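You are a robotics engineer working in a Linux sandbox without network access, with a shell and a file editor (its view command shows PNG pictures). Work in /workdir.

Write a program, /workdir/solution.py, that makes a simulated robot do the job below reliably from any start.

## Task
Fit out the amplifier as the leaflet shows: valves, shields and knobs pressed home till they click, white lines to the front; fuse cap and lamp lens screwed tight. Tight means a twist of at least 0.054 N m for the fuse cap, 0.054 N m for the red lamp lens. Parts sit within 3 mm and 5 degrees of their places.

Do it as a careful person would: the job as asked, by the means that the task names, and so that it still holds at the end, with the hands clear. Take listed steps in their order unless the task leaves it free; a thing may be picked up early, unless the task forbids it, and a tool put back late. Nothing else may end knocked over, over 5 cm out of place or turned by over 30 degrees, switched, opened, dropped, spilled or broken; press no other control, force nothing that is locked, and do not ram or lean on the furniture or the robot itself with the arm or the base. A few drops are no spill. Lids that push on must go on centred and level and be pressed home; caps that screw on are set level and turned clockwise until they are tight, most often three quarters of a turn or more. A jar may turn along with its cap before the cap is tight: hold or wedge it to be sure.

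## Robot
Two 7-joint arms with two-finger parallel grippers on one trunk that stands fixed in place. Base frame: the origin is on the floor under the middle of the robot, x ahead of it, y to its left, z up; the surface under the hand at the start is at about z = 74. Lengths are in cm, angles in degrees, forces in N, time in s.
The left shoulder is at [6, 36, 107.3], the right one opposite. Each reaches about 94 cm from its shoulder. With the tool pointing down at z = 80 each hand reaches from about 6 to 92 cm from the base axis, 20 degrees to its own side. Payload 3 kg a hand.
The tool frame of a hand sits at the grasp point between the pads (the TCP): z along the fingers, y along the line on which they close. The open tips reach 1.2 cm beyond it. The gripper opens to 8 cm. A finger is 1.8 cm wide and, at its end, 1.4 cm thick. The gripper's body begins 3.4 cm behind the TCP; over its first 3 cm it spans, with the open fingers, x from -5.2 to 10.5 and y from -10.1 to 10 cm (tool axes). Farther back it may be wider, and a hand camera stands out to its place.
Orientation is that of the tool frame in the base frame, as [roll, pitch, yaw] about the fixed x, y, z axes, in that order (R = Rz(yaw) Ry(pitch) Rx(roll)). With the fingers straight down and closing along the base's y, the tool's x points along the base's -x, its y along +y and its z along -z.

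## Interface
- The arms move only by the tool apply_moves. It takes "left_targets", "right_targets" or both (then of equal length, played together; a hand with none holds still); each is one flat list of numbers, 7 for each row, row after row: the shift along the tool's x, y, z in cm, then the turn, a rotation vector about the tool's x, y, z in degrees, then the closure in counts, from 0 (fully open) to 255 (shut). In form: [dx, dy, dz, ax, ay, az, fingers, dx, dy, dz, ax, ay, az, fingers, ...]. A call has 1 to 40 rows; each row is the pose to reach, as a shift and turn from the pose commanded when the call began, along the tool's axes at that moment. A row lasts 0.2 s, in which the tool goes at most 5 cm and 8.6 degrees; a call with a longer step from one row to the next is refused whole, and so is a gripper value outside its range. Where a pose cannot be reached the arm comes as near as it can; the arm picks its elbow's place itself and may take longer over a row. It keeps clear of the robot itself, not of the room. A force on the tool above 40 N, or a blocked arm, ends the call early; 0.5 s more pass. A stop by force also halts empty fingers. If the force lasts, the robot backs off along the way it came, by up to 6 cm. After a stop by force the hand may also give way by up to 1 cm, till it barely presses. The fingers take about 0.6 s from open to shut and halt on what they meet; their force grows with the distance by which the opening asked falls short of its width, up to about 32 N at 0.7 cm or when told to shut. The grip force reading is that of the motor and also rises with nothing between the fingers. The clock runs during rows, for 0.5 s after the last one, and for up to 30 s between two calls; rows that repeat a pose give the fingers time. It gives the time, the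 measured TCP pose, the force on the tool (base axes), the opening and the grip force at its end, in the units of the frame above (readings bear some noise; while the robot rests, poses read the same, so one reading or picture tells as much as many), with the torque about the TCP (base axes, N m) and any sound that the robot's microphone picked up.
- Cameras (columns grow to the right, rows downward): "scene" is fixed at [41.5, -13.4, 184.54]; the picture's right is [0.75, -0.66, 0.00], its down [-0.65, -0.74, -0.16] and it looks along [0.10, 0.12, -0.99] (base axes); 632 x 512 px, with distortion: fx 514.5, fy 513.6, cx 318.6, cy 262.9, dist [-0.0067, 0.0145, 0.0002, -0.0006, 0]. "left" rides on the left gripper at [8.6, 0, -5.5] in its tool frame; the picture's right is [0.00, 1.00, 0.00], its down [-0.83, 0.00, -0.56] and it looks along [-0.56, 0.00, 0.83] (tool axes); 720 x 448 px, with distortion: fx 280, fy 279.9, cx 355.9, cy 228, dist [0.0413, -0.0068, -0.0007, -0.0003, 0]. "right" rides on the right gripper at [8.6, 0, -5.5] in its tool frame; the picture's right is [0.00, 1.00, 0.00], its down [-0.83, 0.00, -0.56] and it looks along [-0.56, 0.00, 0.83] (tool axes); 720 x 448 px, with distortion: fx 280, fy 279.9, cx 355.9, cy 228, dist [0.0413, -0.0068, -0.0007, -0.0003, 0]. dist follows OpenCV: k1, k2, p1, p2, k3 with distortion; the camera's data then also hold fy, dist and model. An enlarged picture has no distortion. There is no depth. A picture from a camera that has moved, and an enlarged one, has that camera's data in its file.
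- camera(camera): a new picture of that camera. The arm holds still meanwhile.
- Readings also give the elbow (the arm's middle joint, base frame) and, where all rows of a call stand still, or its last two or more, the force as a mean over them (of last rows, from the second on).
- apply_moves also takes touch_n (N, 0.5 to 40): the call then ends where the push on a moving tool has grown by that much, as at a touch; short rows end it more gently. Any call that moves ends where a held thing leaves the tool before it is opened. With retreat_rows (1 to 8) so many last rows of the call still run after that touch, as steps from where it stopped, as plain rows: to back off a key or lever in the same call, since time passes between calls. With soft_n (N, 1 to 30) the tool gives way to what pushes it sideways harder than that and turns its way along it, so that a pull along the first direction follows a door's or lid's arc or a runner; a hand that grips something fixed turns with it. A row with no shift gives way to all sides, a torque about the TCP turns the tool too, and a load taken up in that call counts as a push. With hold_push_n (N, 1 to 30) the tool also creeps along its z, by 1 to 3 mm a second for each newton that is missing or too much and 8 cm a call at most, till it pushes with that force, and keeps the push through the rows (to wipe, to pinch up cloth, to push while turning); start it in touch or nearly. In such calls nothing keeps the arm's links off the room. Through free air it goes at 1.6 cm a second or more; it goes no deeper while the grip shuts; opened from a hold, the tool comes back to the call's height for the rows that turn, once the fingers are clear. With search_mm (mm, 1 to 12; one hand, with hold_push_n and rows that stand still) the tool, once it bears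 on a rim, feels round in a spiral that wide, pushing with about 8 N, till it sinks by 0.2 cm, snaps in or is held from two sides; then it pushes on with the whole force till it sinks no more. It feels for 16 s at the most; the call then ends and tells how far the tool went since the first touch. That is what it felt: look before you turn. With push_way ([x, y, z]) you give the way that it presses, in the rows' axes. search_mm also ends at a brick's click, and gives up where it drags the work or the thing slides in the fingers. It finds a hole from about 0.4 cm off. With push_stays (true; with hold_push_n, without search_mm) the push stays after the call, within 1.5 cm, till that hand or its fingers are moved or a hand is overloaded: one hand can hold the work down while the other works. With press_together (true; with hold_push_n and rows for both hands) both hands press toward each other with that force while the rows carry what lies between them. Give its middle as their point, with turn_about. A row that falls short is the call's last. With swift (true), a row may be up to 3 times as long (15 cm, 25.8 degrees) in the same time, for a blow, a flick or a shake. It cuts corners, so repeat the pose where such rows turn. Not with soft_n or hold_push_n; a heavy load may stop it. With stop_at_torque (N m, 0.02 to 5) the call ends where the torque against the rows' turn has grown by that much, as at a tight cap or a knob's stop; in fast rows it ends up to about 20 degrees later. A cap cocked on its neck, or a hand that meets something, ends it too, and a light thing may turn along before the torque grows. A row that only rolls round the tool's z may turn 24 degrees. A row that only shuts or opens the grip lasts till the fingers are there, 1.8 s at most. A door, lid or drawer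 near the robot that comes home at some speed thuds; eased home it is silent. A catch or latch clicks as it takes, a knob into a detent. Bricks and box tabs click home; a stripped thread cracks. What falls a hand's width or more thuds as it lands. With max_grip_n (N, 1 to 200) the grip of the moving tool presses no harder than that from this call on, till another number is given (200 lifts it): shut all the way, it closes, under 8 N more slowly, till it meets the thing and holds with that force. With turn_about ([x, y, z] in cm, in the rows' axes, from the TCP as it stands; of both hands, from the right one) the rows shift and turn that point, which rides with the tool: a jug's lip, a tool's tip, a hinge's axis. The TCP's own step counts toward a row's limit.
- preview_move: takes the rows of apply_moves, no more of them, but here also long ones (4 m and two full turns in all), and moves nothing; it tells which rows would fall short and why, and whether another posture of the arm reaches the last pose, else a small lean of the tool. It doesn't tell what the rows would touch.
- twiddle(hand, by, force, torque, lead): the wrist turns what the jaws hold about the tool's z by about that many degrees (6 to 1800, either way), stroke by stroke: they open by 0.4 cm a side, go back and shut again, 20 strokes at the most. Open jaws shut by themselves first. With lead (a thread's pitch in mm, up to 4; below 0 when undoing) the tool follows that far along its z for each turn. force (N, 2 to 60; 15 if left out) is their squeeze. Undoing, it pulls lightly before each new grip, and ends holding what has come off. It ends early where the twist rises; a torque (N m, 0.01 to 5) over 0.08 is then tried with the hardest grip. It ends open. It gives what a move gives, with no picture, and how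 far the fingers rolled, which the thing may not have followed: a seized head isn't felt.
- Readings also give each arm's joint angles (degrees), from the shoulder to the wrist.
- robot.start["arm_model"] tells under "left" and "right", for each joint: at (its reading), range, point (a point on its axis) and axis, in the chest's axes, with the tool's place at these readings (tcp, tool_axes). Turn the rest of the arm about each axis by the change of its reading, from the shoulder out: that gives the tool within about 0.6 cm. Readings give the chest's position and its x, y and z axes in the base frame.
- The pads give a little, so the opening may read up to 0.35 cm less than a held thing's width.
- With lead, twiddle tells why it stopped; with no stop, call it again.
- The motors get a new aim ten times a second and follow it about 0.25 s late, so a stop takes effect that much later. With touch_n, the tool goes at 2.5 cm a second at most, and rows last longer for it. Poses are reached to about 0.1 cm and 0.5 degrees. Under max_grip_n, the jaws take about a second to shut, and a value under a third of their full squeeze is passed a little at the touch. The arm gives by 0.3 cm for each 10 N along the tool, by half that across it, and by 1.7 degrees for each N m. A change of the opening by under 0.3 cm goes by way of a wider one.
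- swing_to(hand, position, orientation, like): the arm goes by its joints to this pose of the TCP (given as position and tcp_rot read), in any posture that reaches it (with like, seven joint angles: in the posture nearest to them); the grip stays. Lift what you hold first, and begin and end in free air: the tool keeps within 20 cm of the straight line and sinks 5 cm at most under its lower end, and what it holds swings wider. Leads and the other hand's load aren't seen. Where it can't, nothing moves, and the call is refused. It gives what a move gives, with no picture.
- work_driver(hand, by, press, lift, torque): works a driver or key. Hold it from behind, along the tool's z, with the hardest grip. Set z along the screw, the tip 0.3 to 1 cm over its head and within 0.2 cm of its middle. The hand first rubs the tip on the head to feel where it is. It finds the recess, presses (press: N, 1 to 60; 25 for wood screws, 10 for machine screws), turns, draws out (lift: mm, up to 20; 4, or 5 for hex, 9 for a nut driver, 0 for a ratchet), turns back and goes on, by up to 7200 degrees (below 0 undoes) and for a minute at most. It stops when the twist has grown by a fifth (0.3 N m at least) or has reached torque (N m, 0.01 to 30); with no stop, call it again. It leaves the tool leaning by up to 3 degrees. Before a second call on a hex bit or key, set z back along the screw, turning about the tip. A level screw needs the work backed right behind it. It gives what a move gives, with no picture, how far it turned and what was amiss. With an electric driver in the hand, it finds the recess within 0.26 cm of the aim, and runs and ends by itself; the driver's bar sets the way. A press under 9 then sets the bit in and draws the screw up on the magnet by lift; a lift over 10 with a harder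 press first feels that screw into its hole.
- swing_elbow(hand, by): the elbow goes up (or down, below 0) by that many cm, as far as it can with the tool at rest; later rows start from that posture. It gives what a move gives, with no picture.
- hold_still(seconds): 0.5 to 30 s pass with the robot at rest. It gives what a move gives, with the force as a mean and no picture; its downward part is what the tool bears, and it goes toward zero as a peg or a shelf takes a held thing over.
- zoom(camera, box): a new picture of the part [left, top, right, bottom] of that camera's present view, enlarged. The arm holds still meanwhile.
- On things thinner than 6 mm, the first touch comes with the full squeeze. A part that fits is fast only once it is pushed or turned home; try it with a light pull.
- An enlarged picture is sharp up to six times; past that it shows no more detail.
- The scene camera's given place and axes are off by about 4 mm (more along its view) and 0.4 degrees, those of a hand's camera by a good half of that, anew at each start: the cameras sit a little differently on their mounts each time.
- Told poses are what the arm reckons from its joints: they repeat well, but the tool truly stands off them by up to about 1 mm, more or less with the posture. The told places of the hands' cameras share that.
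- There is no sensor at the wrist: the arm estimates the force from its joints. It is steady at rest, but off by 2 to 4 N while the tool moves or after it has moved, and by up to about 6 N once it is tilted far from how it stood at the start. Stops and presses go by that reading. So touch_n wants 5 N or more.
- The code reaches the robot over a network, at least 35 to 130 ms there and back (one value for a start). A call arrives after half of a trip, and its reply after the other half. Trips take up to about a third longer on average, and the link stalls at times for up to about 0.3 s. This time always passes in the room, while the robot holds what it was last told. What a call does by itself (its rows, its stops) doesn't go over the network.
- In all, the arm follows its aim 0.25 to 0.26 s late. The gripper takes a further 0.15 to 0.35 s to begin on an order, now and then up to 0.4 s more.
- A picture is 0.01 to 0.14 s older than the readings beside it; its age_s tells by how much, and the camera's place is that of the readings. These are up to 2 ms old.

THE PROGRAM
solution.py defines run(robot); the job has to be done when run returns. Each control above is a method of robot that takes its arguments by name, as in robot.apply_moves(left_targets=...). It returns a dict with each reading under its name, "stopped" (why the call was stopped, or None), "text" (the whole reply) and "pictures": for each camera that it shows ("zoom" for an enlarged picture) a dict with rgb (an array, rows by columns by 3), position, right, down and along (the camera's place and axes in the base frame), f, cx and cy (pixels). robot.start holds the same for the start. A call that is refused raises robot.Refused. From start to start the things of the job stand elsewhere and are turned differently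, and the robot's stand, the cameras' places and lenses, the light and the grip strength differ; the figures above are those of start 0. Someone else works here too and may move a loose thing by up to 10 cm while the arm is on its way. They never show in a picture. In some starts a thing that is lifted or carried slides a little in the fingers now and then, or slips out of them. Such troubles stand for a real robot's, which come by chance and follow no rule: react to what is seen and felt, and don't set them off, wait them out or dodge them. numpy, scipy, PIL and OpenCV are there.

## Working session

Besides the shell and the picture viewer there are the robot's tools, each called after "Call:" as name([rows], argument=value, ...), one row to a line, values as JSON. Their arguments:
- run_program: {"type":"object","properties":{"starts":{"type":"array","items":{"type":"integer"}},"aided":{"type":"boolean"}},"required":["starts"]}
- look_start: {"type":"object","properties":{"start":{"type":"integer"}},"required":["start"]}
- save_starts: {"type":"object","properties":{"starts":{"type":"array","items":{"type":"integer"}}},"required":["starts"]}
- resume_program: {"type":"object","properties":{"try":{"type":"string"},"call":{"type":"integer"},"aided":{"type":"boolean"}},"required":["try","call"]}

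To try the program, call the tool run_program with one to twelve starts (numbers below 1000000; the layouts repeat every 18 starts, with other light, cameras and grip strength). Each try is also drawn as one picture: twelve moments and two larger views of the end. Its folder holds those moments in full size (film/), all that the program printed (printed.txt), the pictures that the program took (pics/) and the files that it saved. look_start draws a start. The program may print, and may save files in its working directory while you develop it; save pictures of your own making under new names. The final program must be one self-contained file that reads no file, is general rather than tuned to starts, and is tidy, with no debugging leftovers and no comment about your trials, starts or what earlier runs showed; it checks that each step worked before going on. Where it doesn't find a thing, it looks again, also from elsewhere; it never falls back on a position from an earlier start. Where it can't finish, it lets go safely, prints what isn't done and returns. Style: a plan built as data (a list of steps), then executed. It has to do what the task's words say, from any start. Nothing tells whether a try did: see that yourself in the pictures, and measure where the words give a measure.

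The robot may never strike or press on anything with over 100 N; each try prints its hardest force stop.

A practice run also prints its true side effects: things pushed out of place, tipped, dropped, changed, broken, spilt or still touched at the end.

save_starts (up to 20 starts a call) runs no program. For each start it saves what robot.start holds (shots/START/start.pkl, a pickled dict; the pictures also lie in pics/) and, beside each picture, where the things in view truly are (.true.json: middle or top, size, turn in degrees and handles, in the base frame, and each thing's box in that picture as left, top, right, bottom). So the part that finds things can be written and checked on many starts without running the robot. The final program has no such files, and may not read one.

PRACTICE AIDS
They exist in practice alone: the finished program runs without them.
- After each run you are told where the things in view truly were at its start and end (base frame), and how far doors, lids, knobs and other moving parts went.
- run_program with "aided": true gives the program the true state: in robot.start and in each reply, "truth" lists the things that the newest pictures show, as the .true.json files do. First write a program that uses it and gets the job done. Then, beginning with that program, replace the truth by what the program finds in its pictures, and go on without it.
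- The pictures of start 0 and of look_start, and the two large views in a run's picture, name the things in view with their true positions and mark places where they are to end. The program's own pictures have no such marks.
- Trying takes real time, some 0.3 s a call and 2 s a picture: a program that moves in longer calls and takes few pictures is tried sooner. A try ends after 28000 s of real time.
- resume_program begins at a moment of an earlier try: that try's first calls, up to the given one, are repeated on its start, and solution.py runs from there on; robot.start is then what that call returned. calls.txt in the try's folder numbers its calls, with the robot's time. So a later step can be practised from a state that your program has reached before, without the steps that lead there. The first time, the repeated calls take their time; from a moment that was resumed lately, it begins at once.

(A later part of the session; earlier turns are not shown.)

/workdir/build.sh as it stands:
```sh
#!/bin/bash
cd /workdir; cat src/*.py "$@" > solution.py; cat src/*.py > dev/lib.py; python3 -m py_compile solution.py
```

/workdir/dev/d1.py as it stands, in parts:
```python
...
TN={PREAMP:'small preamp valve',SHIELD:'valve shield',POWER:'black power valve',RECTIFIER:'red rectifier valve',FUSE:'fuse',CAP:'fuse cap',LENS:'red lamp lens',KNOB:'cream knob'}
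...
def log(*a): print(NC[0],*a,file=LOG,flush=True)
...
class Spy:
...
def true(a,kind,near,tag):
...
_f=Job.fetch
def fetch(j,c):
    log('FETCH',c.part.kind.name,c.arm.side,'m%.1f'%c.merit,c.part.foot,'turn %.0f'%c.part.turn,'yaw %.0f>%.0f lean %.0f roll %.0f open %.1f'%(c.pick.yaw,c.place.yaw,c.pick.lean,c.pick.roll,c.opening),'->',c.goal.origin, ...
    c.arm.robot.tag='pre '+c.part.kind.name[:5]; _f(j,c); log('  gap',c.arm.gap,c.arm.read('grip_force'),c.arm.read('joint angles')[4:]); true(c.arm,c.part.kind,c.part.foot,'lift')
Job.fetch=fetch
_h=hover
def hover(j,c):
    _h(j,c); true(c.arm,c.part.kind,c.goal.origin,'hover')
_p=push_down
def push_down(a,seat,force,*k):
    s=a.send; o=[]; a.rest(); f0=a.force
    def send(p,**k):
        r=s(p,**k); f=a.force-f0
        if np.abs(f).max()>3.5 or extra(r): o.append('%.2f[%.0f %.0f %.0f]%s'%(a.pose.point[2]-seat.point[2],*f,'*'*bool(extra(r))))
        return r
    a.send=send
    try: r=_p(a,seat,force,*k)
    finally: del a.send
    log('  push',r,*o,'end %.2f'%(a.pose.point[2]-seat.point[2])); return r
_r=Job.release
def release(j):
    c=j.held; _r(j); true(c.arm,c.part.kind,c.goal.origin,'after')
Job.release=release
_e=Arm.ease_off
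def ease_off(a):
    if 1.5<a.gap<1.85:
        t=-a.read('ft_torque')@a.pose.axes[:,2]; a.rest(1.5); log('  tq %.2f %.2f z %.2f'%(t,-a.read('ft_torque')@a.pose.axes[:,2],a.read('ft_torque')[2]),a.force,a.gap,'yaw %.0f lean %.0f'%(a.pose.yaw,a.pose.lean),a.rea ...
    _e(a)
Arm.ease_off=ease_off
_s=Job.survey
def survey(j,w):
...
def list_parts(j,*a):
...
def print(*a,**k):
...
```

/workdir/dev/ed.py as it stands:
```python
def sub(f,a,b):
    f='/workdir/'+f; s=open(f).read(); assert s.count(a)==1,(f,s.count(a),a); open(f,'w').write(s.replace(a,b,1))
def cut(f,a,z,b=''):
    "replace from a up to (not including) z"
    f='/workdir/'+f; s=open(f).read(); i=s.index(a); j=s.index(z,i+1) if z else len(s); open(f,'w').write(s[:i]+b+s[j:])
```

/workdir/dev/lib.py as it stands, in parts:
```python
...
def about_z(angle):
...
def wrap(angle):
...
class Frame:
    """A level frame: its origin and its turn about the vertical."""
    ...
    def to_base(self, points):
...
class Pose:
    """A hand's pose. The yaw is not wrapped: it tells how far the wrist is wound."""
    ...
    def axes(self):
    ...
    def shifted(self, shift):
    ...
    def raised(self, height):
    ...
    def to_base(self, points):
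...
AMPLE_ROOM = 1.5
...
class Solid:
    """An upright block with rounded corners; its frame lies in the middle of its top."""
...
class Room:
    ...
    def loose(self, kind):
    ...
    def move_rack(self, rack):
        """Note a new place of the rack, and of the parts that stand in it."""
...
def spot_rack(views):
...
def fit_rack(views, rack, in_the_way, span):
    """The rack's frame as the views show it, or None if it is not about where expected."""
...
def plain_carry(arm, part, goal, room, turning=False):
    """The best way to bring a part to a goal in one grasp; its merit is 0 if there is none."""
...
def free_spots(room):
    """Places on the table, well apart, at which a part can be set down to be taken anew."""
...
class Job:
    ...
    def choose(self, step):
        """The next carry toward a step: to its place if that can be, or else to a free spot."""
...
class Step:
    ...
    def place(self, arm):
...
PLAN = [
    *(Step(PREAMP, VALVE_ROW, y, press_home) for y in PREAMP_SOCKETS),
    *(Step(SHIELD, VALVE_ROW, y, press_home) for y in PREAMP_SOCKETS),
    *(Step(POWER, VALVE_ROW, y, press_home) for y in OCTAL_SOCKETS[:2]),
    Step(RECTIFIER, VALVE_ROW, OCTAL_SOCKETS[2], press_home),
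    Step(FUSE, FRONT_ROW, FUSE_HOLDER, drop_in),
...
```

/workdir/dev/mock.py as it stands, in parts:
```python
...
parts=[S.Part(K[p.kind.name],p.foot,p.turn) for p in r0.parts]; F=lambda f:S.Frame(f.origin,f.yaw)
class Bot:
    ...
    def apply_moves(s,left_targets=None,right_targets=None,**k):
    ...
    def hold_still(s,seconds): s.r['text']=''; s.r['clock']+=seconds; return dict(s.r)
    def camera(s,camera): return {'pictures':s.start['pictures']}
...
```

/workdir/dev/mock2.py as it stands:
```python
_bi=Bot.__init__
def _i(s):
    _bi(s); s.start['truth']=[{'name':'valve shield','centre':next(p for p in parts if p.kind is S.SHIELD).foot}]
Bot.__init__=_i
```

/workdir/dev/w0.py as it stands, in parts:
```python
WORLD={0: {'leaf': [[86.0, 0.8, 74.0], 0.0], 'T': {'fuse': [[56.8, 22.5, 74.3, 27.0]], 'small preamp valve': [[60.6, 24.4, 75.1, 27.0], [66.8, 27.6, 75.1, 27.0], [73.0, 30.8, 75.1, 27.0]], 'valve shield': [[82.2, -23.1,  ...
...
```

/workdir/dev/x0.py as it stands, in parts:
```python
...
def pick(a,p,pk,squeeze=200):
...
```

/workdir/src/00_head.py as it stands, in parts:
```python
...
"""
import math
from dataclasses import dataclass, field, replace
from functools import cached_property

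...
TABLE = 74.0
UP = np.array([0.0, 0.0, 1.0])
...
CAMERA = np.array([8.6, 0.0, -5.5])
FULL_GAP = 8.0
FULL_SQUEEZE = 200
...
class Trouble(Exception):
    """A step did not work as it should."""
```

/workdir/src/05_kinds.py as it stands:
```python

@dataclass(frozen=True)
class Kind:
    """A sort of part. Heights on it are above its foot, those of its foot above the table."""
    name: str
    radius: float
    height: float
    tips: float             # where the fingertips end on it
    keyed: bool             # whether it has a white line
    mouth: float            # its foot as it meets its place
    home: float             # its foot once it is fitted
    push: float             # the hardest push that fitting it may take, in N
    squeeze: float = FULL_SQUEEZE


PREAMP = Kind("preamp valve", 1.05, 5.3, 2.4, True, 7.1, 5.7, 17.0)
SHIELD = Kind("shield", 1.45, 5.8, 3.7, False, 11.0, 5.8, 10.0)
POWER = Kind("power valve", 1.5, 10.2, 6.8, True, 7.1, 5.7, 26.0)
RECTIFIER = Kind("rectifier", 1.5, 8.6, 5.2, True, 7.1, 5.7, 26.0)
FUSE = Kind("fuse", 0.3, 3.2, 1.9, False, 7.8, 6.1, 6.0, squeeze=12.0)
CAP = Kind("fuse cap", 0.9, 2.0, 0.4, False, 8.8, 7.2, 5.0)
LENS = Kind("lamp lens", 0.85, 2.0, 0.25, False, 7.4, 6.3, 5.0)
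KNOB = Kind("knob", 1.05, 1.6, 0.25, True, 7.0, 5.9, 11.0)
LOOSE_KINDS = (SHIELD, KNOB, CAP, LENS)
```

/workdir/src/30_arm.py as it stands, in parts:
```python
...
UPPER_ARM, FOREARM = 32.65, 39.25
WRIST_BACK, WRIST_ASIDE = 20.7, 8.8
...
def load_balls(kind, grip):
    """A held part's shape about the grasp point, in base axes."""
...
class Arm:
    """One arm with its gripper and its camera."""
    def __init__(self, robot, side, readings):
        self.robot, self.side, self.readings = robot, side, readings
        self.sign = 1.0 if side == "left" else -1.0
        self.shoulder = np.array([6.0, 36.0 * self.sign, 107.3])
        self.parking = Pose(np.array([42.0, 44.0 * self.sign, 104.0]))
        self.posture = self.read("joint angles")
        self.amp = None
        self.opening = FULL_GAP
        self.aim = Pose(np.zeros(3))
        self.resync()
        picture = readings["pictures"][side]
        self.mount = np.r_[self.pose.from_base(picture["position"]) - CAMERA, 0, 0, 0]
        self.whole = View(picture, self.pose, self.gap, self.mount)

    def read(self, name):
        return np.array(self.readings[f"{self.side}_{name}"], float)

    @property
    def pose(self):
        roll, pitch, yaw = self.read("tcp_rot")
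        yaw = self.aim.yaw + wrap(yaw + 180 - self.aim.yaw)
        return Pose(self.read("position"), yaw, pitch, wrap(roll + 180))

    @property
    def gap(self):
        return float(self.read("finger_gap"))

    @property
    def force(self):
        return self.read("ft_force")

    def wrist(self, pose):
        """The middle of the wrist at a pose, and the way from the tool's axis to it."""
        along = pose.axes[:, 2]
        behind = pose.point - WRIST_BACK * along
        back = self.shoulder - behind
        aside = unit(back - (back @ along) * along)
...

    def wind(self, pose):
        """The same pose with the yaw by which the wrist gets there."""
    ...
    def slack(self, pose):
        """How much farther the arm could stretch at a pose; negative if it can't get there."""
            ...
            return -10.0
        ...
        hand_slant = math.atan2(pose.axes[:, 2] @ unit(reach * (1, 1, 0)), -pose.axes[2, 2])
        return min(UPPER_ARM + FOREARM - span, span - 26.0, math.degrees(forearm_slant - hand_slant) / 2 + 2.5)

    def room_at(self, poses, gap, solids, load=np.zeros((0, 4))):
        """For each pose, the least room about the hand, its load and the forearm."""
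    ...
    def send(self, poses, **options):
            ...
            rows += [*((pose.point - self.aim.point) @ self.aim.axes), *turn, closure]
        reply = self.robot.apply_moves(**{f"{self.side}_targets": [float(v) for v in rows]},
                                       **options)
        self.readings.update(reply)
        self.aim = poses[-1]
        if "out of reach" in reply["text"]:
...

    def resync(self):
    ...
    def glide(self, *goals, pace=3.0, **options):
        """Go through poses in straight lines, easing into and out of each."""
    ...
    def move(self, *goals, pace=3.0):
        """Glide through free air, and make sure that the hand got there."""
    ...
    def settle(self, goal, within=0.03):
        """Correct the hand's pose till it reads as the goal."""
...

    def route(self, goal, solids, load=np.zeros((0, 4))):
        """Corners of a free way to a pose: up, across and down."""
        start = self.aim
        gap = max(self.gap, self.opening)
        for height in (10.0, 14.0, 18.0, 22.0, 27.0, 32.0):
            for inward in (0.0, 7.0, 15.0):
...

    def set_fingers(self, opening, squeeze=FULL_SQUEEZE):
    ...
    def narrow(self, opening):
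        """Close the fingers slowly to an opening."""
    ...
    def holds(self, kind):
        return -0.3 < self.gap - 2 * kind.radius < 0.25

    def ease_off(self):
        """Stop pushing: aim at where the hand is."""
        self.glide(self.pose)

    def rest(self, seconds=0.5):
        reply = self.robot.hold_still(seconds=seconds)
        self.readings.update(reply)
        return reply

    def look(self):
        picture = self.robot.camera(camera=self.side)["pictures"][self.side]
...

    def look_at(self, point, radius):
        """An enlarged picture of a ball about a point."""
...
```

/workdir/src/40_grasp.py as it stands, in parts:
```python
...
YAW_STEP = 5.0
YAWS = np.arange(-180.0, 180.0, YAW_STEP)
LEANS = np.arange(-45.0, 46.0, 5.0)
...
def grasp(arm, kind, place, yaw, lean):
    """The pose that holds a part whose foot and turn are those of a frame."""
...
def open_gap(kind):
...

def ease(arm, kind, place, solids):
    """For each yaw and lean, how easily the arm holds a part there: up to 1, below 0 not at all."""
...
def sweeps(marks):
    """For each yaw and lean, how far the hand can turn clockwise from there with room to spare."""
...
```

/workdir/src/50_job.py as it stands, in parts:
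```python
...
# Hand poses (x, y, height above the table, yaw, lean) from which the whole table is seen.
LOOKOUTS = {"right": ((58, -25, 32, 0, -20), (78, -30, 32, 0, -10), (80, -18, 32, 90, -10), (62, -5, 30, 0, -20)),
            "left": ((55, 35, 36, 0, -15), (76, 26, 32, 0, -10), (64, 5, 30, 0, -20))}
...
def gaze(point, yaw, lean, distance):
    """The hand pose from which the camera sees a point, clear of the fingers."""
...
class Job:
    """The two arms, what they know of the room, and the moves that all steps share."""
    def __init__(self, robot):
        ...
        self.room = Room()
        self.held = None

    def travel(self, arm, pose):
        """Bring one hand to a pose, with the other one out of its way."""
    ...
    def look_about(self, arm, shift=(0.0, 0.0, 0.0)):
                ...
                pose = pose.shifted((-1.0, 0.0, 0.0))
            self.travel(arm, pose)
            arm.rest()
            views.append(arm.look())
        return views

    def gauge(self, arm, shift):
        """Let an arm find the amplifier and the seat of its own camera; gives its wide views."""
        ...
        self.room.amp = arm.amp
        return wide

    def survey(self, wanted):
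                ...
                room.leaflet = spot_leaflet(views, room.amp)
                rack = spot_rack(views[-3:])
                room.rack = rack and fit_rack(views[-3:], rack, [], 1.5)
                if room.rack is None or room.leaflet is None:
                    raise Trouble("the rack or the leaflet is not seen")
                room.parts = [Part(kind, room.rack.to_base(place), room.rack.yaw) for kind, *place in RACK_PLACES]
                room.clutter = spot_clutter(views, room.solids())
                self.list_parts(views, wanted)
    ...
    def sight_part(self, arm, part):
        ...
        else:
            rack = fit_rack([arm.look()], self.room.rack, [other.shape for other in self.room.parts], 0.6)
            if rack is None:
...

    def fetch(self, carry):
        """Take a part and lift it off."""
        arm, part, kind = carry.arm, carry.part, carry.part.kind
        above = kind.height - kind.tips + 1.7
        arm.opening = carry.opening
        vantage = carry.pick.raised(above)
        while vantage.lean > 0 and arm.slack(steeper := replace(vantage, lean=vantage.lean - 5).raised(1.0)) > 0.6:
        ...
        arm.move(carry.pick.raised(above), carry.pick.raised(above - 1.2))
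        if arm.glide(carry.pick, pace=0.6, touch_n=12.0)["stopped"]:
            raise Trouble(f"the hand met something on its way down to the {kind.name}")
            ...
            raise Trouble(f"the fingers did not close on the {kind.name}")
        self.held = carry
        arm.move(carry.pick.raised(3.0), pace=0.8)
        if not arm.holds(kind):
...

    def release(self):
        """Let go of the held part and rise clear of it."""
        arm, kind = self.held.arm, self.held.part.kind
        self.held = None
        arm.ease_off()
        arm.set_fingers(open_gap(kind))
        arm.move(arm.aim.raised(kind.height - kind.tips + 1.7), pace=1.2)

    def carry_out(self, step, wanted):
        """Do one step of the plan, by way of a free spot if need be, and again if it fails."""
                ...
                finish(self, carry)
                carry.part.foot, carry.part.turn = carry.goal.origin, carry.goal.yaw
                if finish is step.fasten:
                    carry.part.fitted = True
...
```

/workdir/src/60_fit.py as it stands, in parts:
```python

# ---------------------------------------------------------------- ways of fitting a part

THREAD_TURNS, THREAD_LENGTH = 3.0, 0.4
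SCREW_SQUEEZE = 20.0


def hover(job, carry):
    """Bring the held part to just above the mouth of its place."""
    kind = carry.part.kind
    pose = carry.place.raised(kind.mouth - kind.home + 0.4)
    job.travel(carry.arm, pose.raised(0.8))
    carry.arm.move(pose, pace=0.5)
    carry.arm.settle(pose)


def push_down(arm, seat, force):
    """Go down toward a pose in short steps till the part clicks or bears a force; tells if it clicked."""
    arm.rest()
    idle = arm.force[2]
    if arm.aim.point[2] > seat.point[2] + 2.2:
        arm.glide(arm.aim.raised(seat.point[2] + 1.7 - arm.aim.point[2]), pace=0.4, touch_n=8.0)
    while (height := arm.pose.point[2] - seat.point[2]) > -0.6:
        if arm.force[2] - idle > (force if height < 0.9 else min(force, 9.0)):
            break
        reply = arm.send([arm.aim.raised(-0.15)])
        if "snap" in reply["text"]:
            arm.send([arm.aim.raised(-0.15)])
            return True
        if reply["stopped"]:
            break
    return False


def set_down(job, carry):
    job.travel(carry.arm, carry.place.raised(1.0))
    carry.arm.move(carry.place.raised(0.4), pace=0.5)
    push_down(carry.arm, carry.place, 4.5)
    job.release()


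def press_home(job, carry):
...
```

View /workdir/v/a.png

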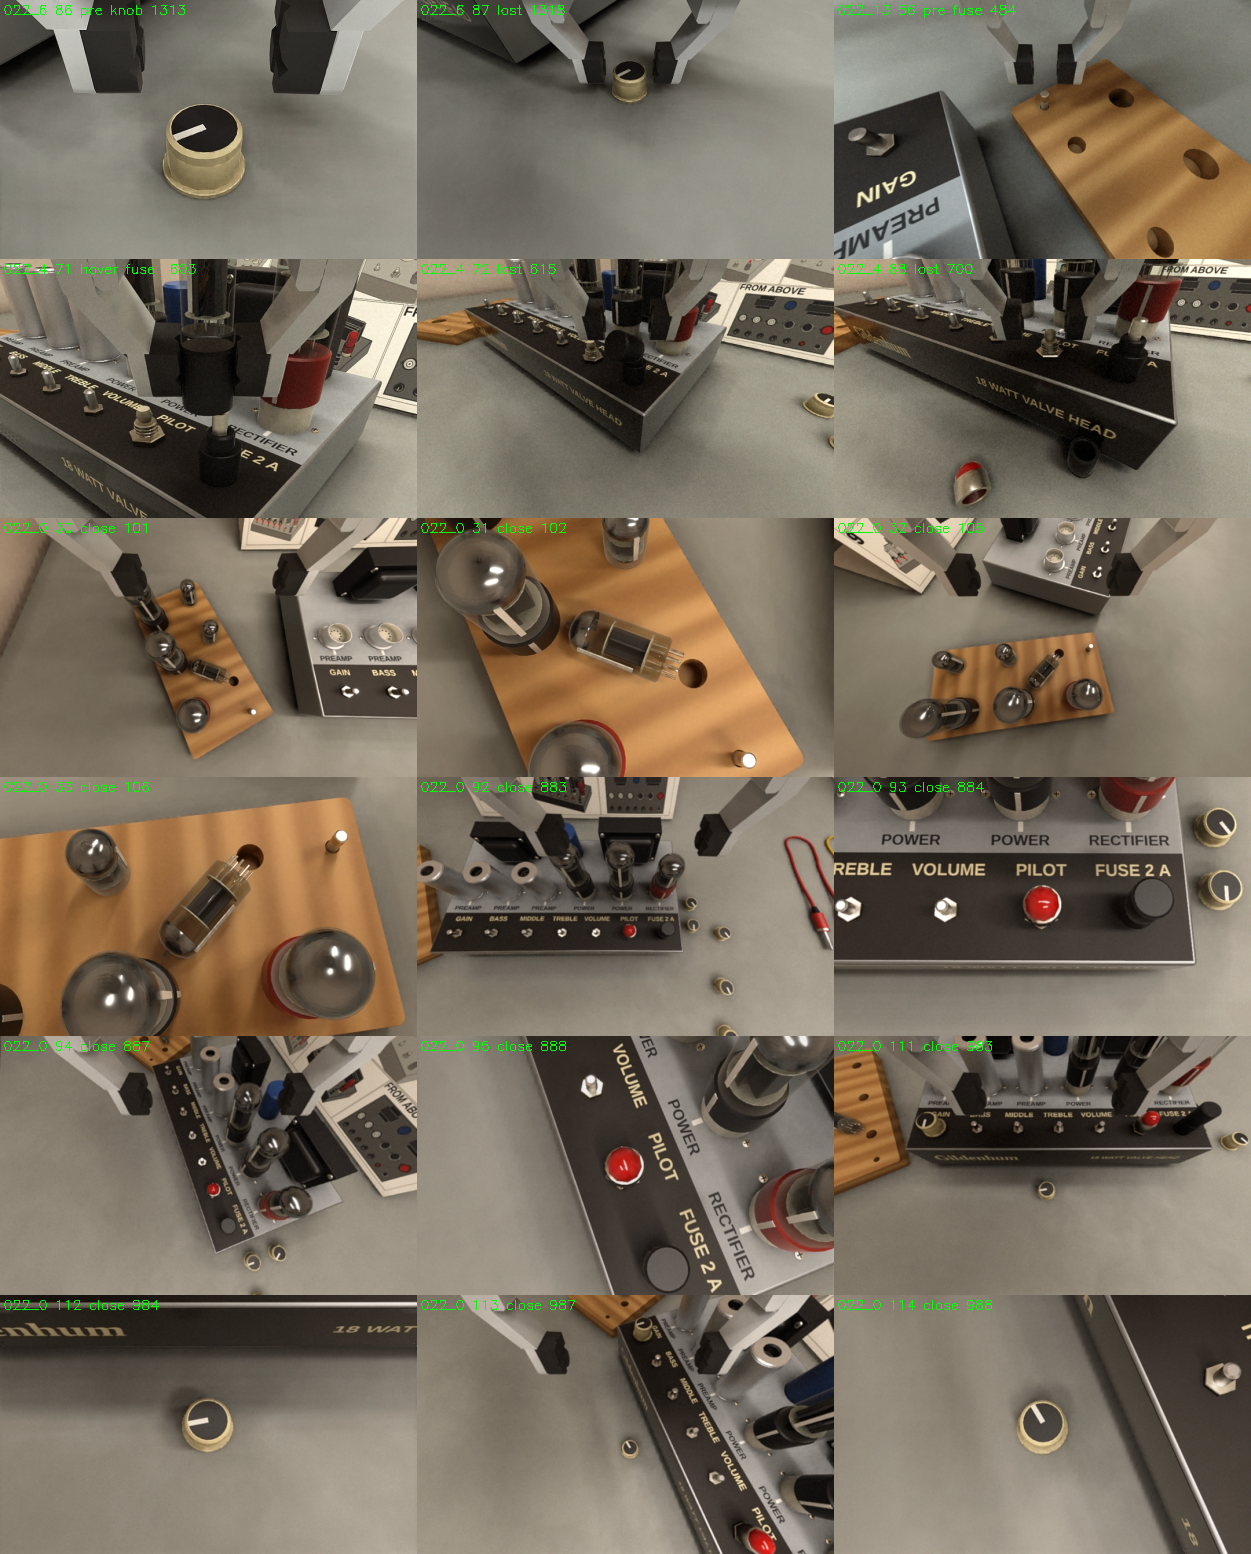

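```bash
cd /workdir
python3 - <<'EOF'
import sys; sys.path.insert(0,'dev')
from ed import *
sub('src/00_head.py','import math\n','import math\nimport re\n')
open('src/05_kinds.py','w').write('''

@dataclass(frozen=True)
class Kind:
    """A sort of part. Heights on it are above its foot, those of its foot above the table."""
    name: str
    radius: float
    height: float
    tips: float             # where the fingertips end on it
    keyed: bool             # whether it has a white line
    mouth: float            # its foot as it meets its place
    entered: float          # its foot once it is in far enough to be let go
    home: float             # its foot once it is fitted
    push: float             # the hardest push that fitting it may take, in N
    squeeze: float = FULL_SQUEEZE


PREAMP = Kind("preamp valve", 1.05, 5.3, 2.4, True, 7.1, 6.8, 5.7, 17.0)
SHIELD = Kind("shield", 1.45, 5.8, 3.7, False, 11.0, 7.7, 5.8, 10.0)
POWER = Kind("power valve", 1.5, 10.2, 6.8, True, 7.1, 6.85, 5.7, 26.0)
RECTIFIER = Kind("rectifier", 1.5, 8.6, 5.2, True, 7.1, 6.85, 5.7, 26.0)
FUSE = Kind("fuse", 0.3, 3.2, 1.7, False, 7.8, 6.85, 6.3, 6.0, squeeze=12.0)
CAP = Kind("fuse cap", 0.9, 2.0, 0.4, False, 8.8, 7.72, 7.2, 5.0)
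LENS = Kind("lamp lens", 0.85, 2.0, 0.25, False, 7.4, 6.54, 6.0, 5.0)
KNOB = Kind("knob", 1.05, 1.6, 0.25, True, 7.0, 6.5, 5.9, 11.0)
LOOSE_KINDS = (SHIELD, KNOB, CAP, LENS)
''')
f='src/30_arm.py'
sub(f,"        self.opening = FULL_GAP\n","        self.opening = FULL_GAP\n        self.clicked = False\n")
sub(f,'''    @property
    def pose(self):''','''    def note(self, reply):
        """Keep a reply's readings, and whether a part was heard to click home or to come off."""
        self.readings.update(reply)
        for sound in re.findall(r"\\b(snap|pop)\\b", reply["text"]):
            self.clicked = sound == "snap"

    @property
    def pose(self):''')
sub(f,'''    def wrist(self, pose):''','''    @property
    def twist(self):
        return float(-self.read("ft_torque") @ self.pose.axes[:, 2])

    def wrist(self, pose):''')
sub(f,'''        return min(UPPER_ARM + FOREARM - span, span - 26.0, math.degrees(forearm_slant - hand_slant) / 2 + 2.5)
''','''        other_hand = math.dist((wrist - WRIST_ASIDE * aside)[:2], self.parking.point[:2] * (1, -1))
        return min(UPPER_ARM + FOREARM - span, span - 26.0, other_hand - 21.0,
                   math.degrees(forearm_slant - hand_slant) / 2 + 2.5)

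    @property
    def contorted(self):
        joints = self.read("joint angles")
        return abs(joints[2]) > 40 or abs(joints[4]) > 100

    def straighten(self):
        """Bring the parked arm back to its first posture."""
        try:
            self.note(self.robot.swing_to(hand=self.side, position=self.parking.point.tolist(),
                                          orientation=[180.0, 0.0, 180.0], like=self.posture.tolist()))
        except self.robot.Refused as refusal:
            print(f"The {self.side} arm keeps its posture: {refusal}")
        self.resync()
''')
sub(f,'''        reply = self.robot.apply_moves(**{f"{self.side}_targets": [float(v) for v in rows]},
                                       **options)
        self.readings.update(reply)
''','''        reply = self.robot.apply_moves(**{f"{self.side}_targets": [float(v) for v in rows]}, **options)
        self.note(reply)
''')
cut(f,'    def rest(self','    def look(self)','''    def rest(self, seconds=0.5):
        self.note(self.robot.hold_still(seconds=seconds))

''')
sub(f,"return -0.3 < self.gap - 2 * kind.radius < 0.25","return 1.2 * kind.radius < self.gap < 2 * kind.radius + 0.45")
f='src/50_job.py'
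cut(f,'LOOKOUTS =','# Yaws','''LOOKOUTS = {"right": ((44, -18, 32, 0, -30), (58, -25, 32, 0, -20), (78, -30, 32, 0, -10),
                      (80, -18, 32, 90, -10), (62, -5, 30, 0, -20)),
            "left": ((44, 18, 32, 0, -30), (55, 35, 36, 0, -15), (76, 26, 32, 0, -10),
                     (80, 20, 32, -90, -10), (64, 5, 30, 0, -20))}
''')
cut(f,'    def travel(self','    def gauge(','''    def travel(self, arm, pose, opening=None):
        """Bring one hand to a pose, with the other one out of its way; the fingers move up in the air."""
        for other in self.arms:
            if other is not arm:
                self.park(other)
        if self.held:
            load = load_balls(self.held.part.kind, self.held.place.point[2] - self.held.goal.origin[2] + 0.5)
            arm.move(*arm.route(pose, arm.gap, self.room.solids(self.held.part), load))
            return
        if arm.contorted:
            self.park(arm)
        opening = opening or arm.opening
        corners = arm.route(pose, max(opening, arm.gap), self.room.solids())
        if opening > arm.opening:
            arm.move(corners.pop(0))
        arm.opening = opening
        arm.move(*corners)

    def park(self, arm):
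        if np.linalg.norm(arm.aim.point - arm.parking.point) > 2.0:
            arm.move(*arm.route(arm.parking, arm.gap, self.room.solids()))
            if abs(arm.read("joint angles")[2]) > 15 or arm.contorted:
                arm.straighten()

    def look_from(self, arm, pose):
        self.travel(arm, pose, FULL_GAP)
        arm.rest()
        return arm.look()

    def look_about(self, arm, shift):
        """Wide views of the arm's side of the table."""
        views = []
        for x, y, height, yaw, lean in LOOKOUTS[arm.side]:
            poses = [Pose(np.array([x + ahead, y, TABLE + height]) + shift, yaw, lean)
                     for ahead in sorted(range(-12, 13), key=abs)]
            views.append(self.look_from(arm, max(poses, key=lambda pose: min(arm.slack(pose), 0.6))))
        return views

    def vantages(self, arm, point, lean, without=None):
        """Poses all round from which an arm's camera sees a point; those in front of it come first."""
        poses, solids = [], self.room.solids(without)
        for yaw in sorted(range(-180, 180, 20), key=abs):
            for distance in (20.0, 26.0):
                pose = arm.wind(gaze(point, yaw, lean, distance))
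                ray = np.linspace(point, pose.to_base(CAMERA), 30)[2:]
                if (arm.slack(pose) > 1.0 and arm.room_at([pose], FULL_GAP, solids)[0] >= AMPLE_ROOM
                        and min(solid.distance(ray).min() for solid in solids) > 0):
                    poses.append(pose)
                    break
        return poses

''')
sub('src/30_arm.py','def route(self, goal, solids, load','def route(self, goal, gap, solids, load')
sub('src/30_arm.py','        gap = max(self.gap, self.opening)\n','')
sub(f,'''                self.travel(arm, pose)
                arm.rest()
                close.append(arm.look())
''','''                close.append(self.look_from(arm, pose))
''')
sub(f,"        return wide\n","        self.overviews[arm] = wide + close[:1]\n        return wide\n")
sub(f,"        self.held = None\n\n    def travel","        self.overviews = {}\n        self.held = None\n\n    def travel")
sub(f,'''                rack = spot_rack(views[-3:])
                room.rack = rack and fit_rack(views[-3:], rack, [], 1.5)
''','''                rack = spot_rack(views[-4:])
                room.rack = rack and fit_rack(views[-4:], rack, [], 1.5)
''')
sub(f,'''                room.clutter =''','''                room.move_rack(fit_rack(views[-4:], room.rack, [part.shape for part in room.parts], 0.5) or room.rack)
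                room.clutter =''')
cut(f,'            rack = fit_rack([arm.look()]','    def fetch','''            arm.look_at((part.foot + part.top) / 2, part.kind.height / 2 + 1.0)

    def sight_turn(self, arm, part):
        """How far the white line of a part in its place is turned from the front."""
        point = part.top if part.kind is KNOB else part.foot + UP * 3.0
        poses = [pose for lean in ((-5, -15) if part.kind is KNOB else (25, 15, 5))
                 for pose in self.vantages(arm, point, lean, part) if abs(pose.yaw) <= 20]
        if not poses:
            raise Trouble("its white line can't be looked at")
        self.travel(arm, poses[0], FULL_GAP)
        arm.rest()
        return measure_turn(arm.look_at(point, 3.0), part)

''')
cut(f,'        arm.opening = carry.opening\n','        arm.rest()\n        before','''        poses = [replace(carry.pick, lean=carry.pick.lean - 5 * k).raised(above + k)
                 for k in range(max(round(carry.pick.lean / 5), 0), -1, -1)]
        self.travel(arm, max(poses, key=lambda pose: min(arm.slack(pose), 0.6)), carry.opening)
''')
sub(f,"        self.held = carry\n","        self.held, arm.clicked = carry, False\n")
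sub(f,'''        arm.ease_off()
        arm.set_fingers(open_gap(kind))
        arm.move(''','''        arm.set_fingers(open_gap(kind))
        arm.resync()
        arm.move(''')
cut('src/30_arm.py','    def ease_off','    def rest','''    def ease_off(self):
        """Take all but a light push off what the hand bears on."""
        self.send([self.aim.raised(max(self.pose.point[2] - self.aim.point[2] - 0.12, 0.0))])

''')
open('src/60_fit.py','w').write('''

# ---------------------------------------------------------------- ways of fitting a part

# Shifts, along the pads and across them, at which a part is tried in its place.
NEAR_PROBES = ((0.16, 0), (-0.16, 0), (0, 0.14), (0, -0.14), (0.16, 0.14), (-0.16, -0.14), (0.16, -0.14), (-0.16, 0.14))
FAR_PROBES = tuple((side * far, 0) for far in (0.33, 0.5, 0.7, 0.9) for side in (1, -1))
TURN_TOLERANCE = 3.0
THREAD_TURNS, THREAD_LENGTH = 3.0, 0.4
SCREW_SQUEEZE = 22.0
TIGHT_TWIST = 0.09


def hover(job, carry):
    """Bring the held part to just above the mouth of its place."""
    kind = carry.part.kind
    pose = carry.place.raised(kind.mouth - kind.home + 0.6)
    job.travel(carry.arm, pose.raised(0.8))
    carry.arm.move(pose, pace=0.5)
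    carry.arm.settle(pose)


def push_down(arm, seat, force, firm_below=0.0, beyond=0.6):
    """Go down toward a pose in short steps till the part clicks or bears; gives the height left."""
    arm.rest()
    idle, clicked = arm.force[2], arm.clicked
    if arm.aim.point[2] > seat.point[2] + 2.5:
        arm.glide(arm.aim.raised(seat.point[2] + 1.8 - arm.aim.point[2]), pace=0.4, touch_n=8.0)
    for _ in range(50):
        height = arm.pose.point[2] - seat.point[2]
        if (height < -beyond or arm.clicked > clicked
                or arm.force[2] - idle > (force if height < firm_below else min(force, 9.0))
                or arm.send([arm.aim.raised(-0.15)])["stopped"]):
            break
    return arm.pose.point[2] - seat.point[2]


def feel_in(job, carry, beyond=0.6):
    """Lower the held part into its place; where it meets a rim, feel about for the opening."""
    arm, kind = carry.arm, carry.part.kind
    hover(job, carry)
    seat, lowest = carry.place, math.inf
    for _ in range(30):
        height = push_down(arm, seat, kind.push, kind.entered - kind.home, beyond)
        if not arm.holds(kind):
            raise Trouble("it slipped out of the fingers")
        if arm.clicked or height < kind.entered - kind.home:
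            arm.ease_off()
            return
        if height < lowest - 0.45:
            shifts = NEAR_PROBES + FAR_PROBES * bool(kind.home + height > kind.mouth - 0.4)
            probes, lowest = [seat.shifted(about_z(seat.yaw) @ (*shift, 0)) for shift in shifts], height
        if not probes:
            break
        clear, seat = max(height, lowest) + 0.25, probes.pop(0)
        arm.glide(arm.aim.raised(seat.point[2] + clear - arm.aim.point[2]), seat.raised(clear))
    raise Trouble("it does not go into its place")


def widest_stroke(job, carry):
    """The grasp from which the hand best turns a part clockwise in its place, and how far it can."""
    arm, kind = carry.arm, carry.part.kind
    sweep = sweeps(ease(arm, kind, carry.goal, job.room.solids(carry.part)))
    i, j = np.unravel_index(np.argmax(np.maximum(sweep - 20, sweep / 10) / (10 + np.abs(LEANS))), sweep.shape)
    if not sweep[i, j]:
        return carry.place, YAW_STEP
    return grasp(arm, kind, carry.goal, YAWS[i], LEANS[j]), sweep[i, j]


def set_down(job, carry):
    job.travel(carry.arm, carry.place.raised(1.3))
    carry.arm.move(carry.place.raised(0.6), pace=0.5)
    push_down(carry.arm, carry.place, 4.5)
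    job.release()


def reseat(job, carry, angle, share):
    """Take a part anew in its place, ease it up, turn it by an angle and press it down."""
    arm, kind, axis = carry.arm, carry.part.kind, carry.goal.origin
    start, sweep = widest_stroke(job, carry)
    strokes = max(math.ceil(abs(angle) / sweep), 1)
    angle /= strokes
    start = start.turned(axis, -max(angle, 0.0) - share * (sweep - abs(angle)))
    job.travel(arm, start.raised(clear_height(kind)), open_gap(kind))
    for _ in range(strokes):
        job.take_hold(carry, start)
        arm.glide(start.raised(0.7), start.turned(axis, angle).raised(0.7), pace=0.5)
        push_down(arm, start, kind.push, firm_below=1.0, beyond=1.0)
        arm.ease_off()
        arm.set_fingers(open_gap(kind))
    job.release()


def press_home(job, carry):
    """Press a part in till it has clicked and its white line, if it has one, faces the front."""
    arm, kind = carry.arm, carry.part.kind
    feel_in(job, carry)
    job.release()
    for share in (0.5, 0.15, 0.85, 0.5, 0.0, 1.0, 0.5, None):
        turn = wrap(job.sight_turn(arm, carry.part) - carry.goal.yaw) if kind.keyed else 0.0
        if arm.clicked and abs(turn) < TURN_TOLERANCE:
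            return
        if share is not None:
            reseat(job, carry, -turn, share)
    raise Trouble("it does not click home with its line to the front")


def drop_in(job, carry):
    """Lower a part into its holder, let it drop home and feel that it stands there."""
    arm, kind = carry.arm, carry.part.kind
    feel_in(job, carry, beyond=-0.1)
    arm.set_fingers(open_gap(kind))
    job.take_hold(carry, carry.place)
    job.release()


def screw_tight(job, carry):
    """Set a part on its thread and turn it, stroke by stroke, till it holds a twist."""
    arm, kind, axis = carry.arm, carry.part.kind, carry.goal.origin
    feel_in(job, carry)
    arm.glide(arm.aim.turned(axis, -carry.sweep))
    arm.set_fingers(open_gap(kind))
    start, sweep = widest_stroke(job, carry)
    twists = []
    for turned in np.arange(carry.sweep, 360 * (THREAD_TURNS + 2), sweep):
        pose = start.raised(THREAD_LENGTH * max(1 - turned / (360 * THREAD_TURNS), 0.0))
        arm.move(pose)
        arm.set_fingers(0.0, SCREW_SQUEEZE)
        if not arm.holds(kind):
            raise Trouble("it came off its thread")
        arm.glide(pose.turned(axis, -sweep).raised(-0.05))
        arm.rest()
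        held = arm.twist
        arm.set_fingers(open_gap(kind))
        arm.rest()
        twists.append(held - arm.twist)
        if is_tight(arm, kind, turned + sweep, twists):
            job.release()
            return
    raise Trouble("it does not come tight")
''')
sub('src/40_grasp.py','def ease(arm','''def clear_height(kind):
    """How far the hand rises from a grasp to be clear of the part."""
    return kind.height - kind.tips + 1.7


def ease(arm''')
sub(f,"        above = kind.height - kind.tips + 1.7\n","        above = clear_height(kind)\n")
cut(f,'        if arm.glide(carry.pick, pace=0.6','        arm.move(carry.pick.raised(3.0)','''        arm.clicked = False
        self.take_hold(carry, carry.pick)
''')
sub(f,'''    def fetch(self, carry):''','''    def take_hold(self, carry, pose):
        """Bring the open fingers to a pose about a part and close them on it."""
        arm, kind = carry.arm, carry.part.kind
        if arm.glide(pose, pace=0.6, touch_n=12.0)["stopped"]:
            raise Trouble("the hand met something on its way down")
        arm.settle(pose)
        arm.narrow(open_gap(kind))
        arm.set_fingers(0.0, kind.squeeze)
        self.held = carry
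        if not arm.holds(kind):
            raise Trouble("the fingers did not close on it")

    def fetch(self, carry):''')
cut(f,'    def release(self','    def carry_out','''    def release(self):
        """Let go of the held part at its goal and rise clear of it."""
        arm, part, goal = self.held.arm, self.held.part, self.held.goal
        self.held, part.foot, part.turn = None, goal.origin, goal.yaw
        arm.set_fingers(open_gap(part.kind))
        arm.resync()
        arm.move(arm.aim.raised(clear_height(part.kind)), pace=1.2)

''')
sub(f,"                carry.part.foot, carry.part.turn = carry.goal.origin, carry.goal.yaw\n","")
# dev hooks
f='dev/d1.py'
cut(f,'_e=Arm.ease_off','_s=Job.survey','''_st=Arm.straighten
def straighten(a):
    q=a.read('joint angles'); t=a.readings['clock']; _st(a); log('  STRAIGHT',a.side,q.round(),a.read('joint angles').round(),'%.0fs'%(a.readings['clock']-t))
Arm.straighten=straighten
''')
sub(f,"def push_down(a,seat,force,*k):\n    s=a.send; o=[]; a.rest(); f0=a.force","def push_down(a,seat,force,*k,**kw):\n    s=a.send; o=[]; f0=a.force")
sub(f,"_p(a,seat,force,*k)","_p(a,seat,force,*k,**kw)")
sub(f,"log('  push',r,*o,","log('  push',a.clicked,*o,")
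sub(f,"c.arm.read('joint angles')[4:]); true(c.arm,c.part.kind,c.part.foot,'lift')","c.arm.read('joint angles').round())")
sub(f,"    _h(j,c); true(","    _h(j,c); log('  joints',c.arm.read('joint angles').round()); true(")
sub(f,"c=j.held; _r(j); true(c.arm,c.part.kind,c.goal.origin,'after')","c=j.held; _r(j); c.arm.robot.tag='line '+c.part.kind.name[:5]")
EOF
python3 - <<'EOF'
import pickle
O=pickle.load(open('/workdir/runs/022_start0/out.pkl','rb'))
print([t for t in O[31][1]['truth'] if t['tilt']>20])
EOF
```

```text
[{'name': 'small preamp valve', 'centre': [61.7, 27.6, 76.8], 'size': [2.1, 2.1, 5.3], 'yaw': -18.0, 'tilt': 91, 'foot_top_z': [75.4, 78.3]}]
```

```bash
cd /workdir && cat > dev/x12.py <<'EOF'
def measure_turn(view,part):
    T=[t for t in OUT[-1][1]['truth'] or [] if t['name']==TN[part.kind] and np.hypot(*(t['centre']-part.foot)[:2])<1.5]
    if not T: return 0.0
    log('  TURN',wrap(T[0]['yaw']+90),T[0]['centre'],T[0]['tilt']); return wrap(T[0]['yaw']+90)
def is_tight(a,kind,turned,tw):
    if turned<1080+330: return False
    log('  TW',round(turned),np.round(np.array(tw)*100).astype(int).tolist()); return True
def state(j,**k):
    r=j.room; OUT.append(('state',dict(k,amp=(r.amp.origin,r.amp.yaw),rack=(r.rack.origin,r.rack.yaw),leaflet=(r.leaflet.origin,r.leaflet.yaw),mounts={a.side:a.mount for a in j.arms},parts=[(p.kind.name,p.foot,p.turn,p.fitted) for p in r.parts])))
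def where(j,a,kind):
    for cam in (a.side,'scene',None):
        if cam is None: j.park(a); cam='scene'
        T=[t for t in a.robot.camera(camera=cam).get('truth',[]) if t['name']==TN[kind] and all(np.hypot(*(t['centre']-p)[:2])>1 for p in [p.foot for p in j.room.parts if p.kind is kind]+[np.array(d['centre']) for d in j.gone if d['name']==TN[kind]])]
        if T: return T[0]
def close(j,kind,p,tag):
    a=max(j.arms,key=lambda a:len(j.vantages(a,p,0))); V=j.vantages(a,p,0); S=V[:1]
    for v in j.vantages(a,p,20)+V:
        if len(S)<3 and all(abs(wrap(v.yaw-s.yaw))>=80 for s in S): S.append(v)
    a.robot.tag=tag
    for v in S: j.travel(a,v,8.); a.rest(); a.look_at(p,kind.height/2+2.5)
def block(j,kind,t): j.room.clutter.append(Solid(Frame(np.r_[t['centre'][:2],t['foot_top_z'][1]]),0,0,max(kind.radius,kind.height/2.5*(t['tilt']>20))))
def drops(j,n):
    R=np.random.default_rng(n); r=j.room; j.gone=[]; state(j); base=list(r.clutter)
    for b,batch in enumerate([[SHIELD,KNOB,CAP,POWER,FUSE,PREAMP],[KNOB,SHIELD,KNOB,LENS,RECTIFIER,PREAMP]]):
        D=[]
        for kind in batch:
            try:
                c,f=j.choose(next(s for s in PLAN if s.kind is kind)); j.fetch(c); a=c.arm; u=R.random()
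                for _ in range(200):
                    p=r.amp.to_base([R.uniform(-8,4),R.uniform(-15,15),0]) if u<.4 else c.part.foot+np.r_[R.normal(size=2)*3,0] if u<.75 else np.array([R.uniform(46,54),R.uniform(-20,20),0])
                    p[2]=74+kind.tips+R.uniform(6,20); g=a.wind(Pose(p,R.uniform(-180,180),c.pick.lean-R.uniform(5,30)))
                    if a.slack(g)>2 and a.room_at([g],5,r.solids(c.part),load_balls(kind,kind.tips+3))[0]>=1.5: break
                j.travel(a,g); j.held=None; a.set_fingers(open_gap(kind)+.6); a.rest(2); r.parts.remove(c.part); a.move(a.aim.raised(max(0,96-a.aim.point[2])))
                t=where(j,a,kind); log('  DROP',g.point,t)
                if t: j.gone.append(t); block(j,kind,t)
                D.append((kind,t,g.point))
            except Trouble as t: log('TROUBLE',t); a=c.arm; j.held=None; a.set_fingers(open_gap(kind)); a.set_fingers(open_gap(kind)); a.glide(a.aim.raised(6)); r.parts=[p for p in r.parts if p is not c.part]
        for a in j.arms:
            a.robot.tag='again%d'%b
            for v in j.overviews[a]: j.travel(a,v.hand,8.); a.settle(v.hand,.06); a.look()
        state(j,D=[(k.name,t,g) for k,t,g in D]); keepc=r.clutter; r.clutter=list(base)
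        for i,(kind,t,g) in enumerate(D):
            if t and t['centre'][2]>73: close(j,kind,np.array(t['centre']),'close%d.%d'%(b,i))
        r.clutter=keepc
    for kind in (PREAMP,POWER):
        c=max((plain_carry(a,r.loose(kind)[0],s,r) for a in j.arms for s in free_spots(r)[:3]),key=lambda c:c.merit)
        if c.merit>0: j.fetch(c); set_down(j,c); true(c.arm,kind,c.goal.origin,'after')
def full(j,n):
    i=tries=0; INJ={2:{1:100,6:170,13:25},3:{0:-15,8:-8,16:-10},8:{7:60,14:12}}.get(n,{}); state(j)
    for _ in range(32):
        if i>=len(PLAN): break
        s=PLAN[i]; c=None
        try:
            c,f=j.choose(s)
            if i in INJ and f is s.fasten:
                d=plain_carry(c.arm,c.part,Frame(c.goal.origin,INJ[i]),j.room)
                if d.merit>0: c=replace(d,goal=c.goal)
            j.fetch(c); f(j,c)
            if f is s.fasten: c.part.fitted=True; i+=1; tries=0
        except Trouble as t:
            tries+=1; print('step',i,s.kind.name,str(t)[:75])
            if c is None: i+=1; continue
            a=c.arm; log('TROUBLE at',a.pose.point,'gap',a.gap,a.read('joint angles').round()); was=j.held; j.held=None
            a.resync(); a.set_fingers(open_gap(s.kind)); a.set_fingers(open_gap(s.kind)); a.glide(a.aim.raised(max(0,min(6,95-a.aim.point[2]))))
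            views=[]
            for b in j.arms:
                b.robot.tag='again'
                for v in j.overviews[b]: j.travel(b,v.hand,8.); b.settle(v.hand,.06); views.append(b.look())
            j.gone=[]; j.room.parts.remove(c.part); t=where(j,a,s.kind); log('  NOW',t); state(j,D=[(s.kind.name,t,a.pose.point)])
            if was and t and t['centre'][2]>73: close(j,s.kind,np.array(t['centre']),'close'); block(j,s.kind,t)
            if was or tries>1 or s.kind not in LOOSE_KINDS: i+=1; tries=0
            j.list_parts(views,[s.kind for s in PLAN[i:]])
def _run(robot):
    T=[t for t in robot.start['truth'] if t['name']=='valve shield'][0]['centre']
    n=min(WORLD,key=lambda n:min(np.hypot(s[0]-T[0],s[1]-T[1]) for s in WORLD[n]['T']['valve shield']))
    j=Job(robot); robot.tag='survey'; j.survey([s.kind for s in PLAN]); LIMIT[0]=1500
    (full if n in (2,3,4,8,13) else drops)(j,n)
    for a in j.arms: j.park(a)
EOF
cat >> dev/mock2.py <<'EOF'
Bot.swing_to=lambda s,**k:dict(s.r)
EOF
./build.sh dev/d1.py dev/w0.py dev/x12.py && (timeout 280 python3 dev/mock.py 2 & timeout 280 python3 dev/mock.py 1; wait); tail -3 /tmp/mock2/log.txt /tmp/mock1/log.txt | cut -c1-200
```

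```text
clock 646.9000000000001
clock 1391.0999999999906
tail: option used in invalid context -- 3
```

```bash
cd /workdir && for n in 1 2; do grep -c "" /tmp/mock$n/log.txt; grep -i "trouble\|error" /tmp/mock$n/log.txt | head -3; tail -n 2 /tmp/mock$n/log.txt | cut -c1-150; done
```

```text
43
354   gap 3.0 0.1 [ 12.   4.   7. 117.  -0.  59.  20.]
364   push False 0.00[0 0 7] end 0.00
94
1007    ! ['heard: snap']
1007   push True 0.00[0 0 2]* end 0.00
```

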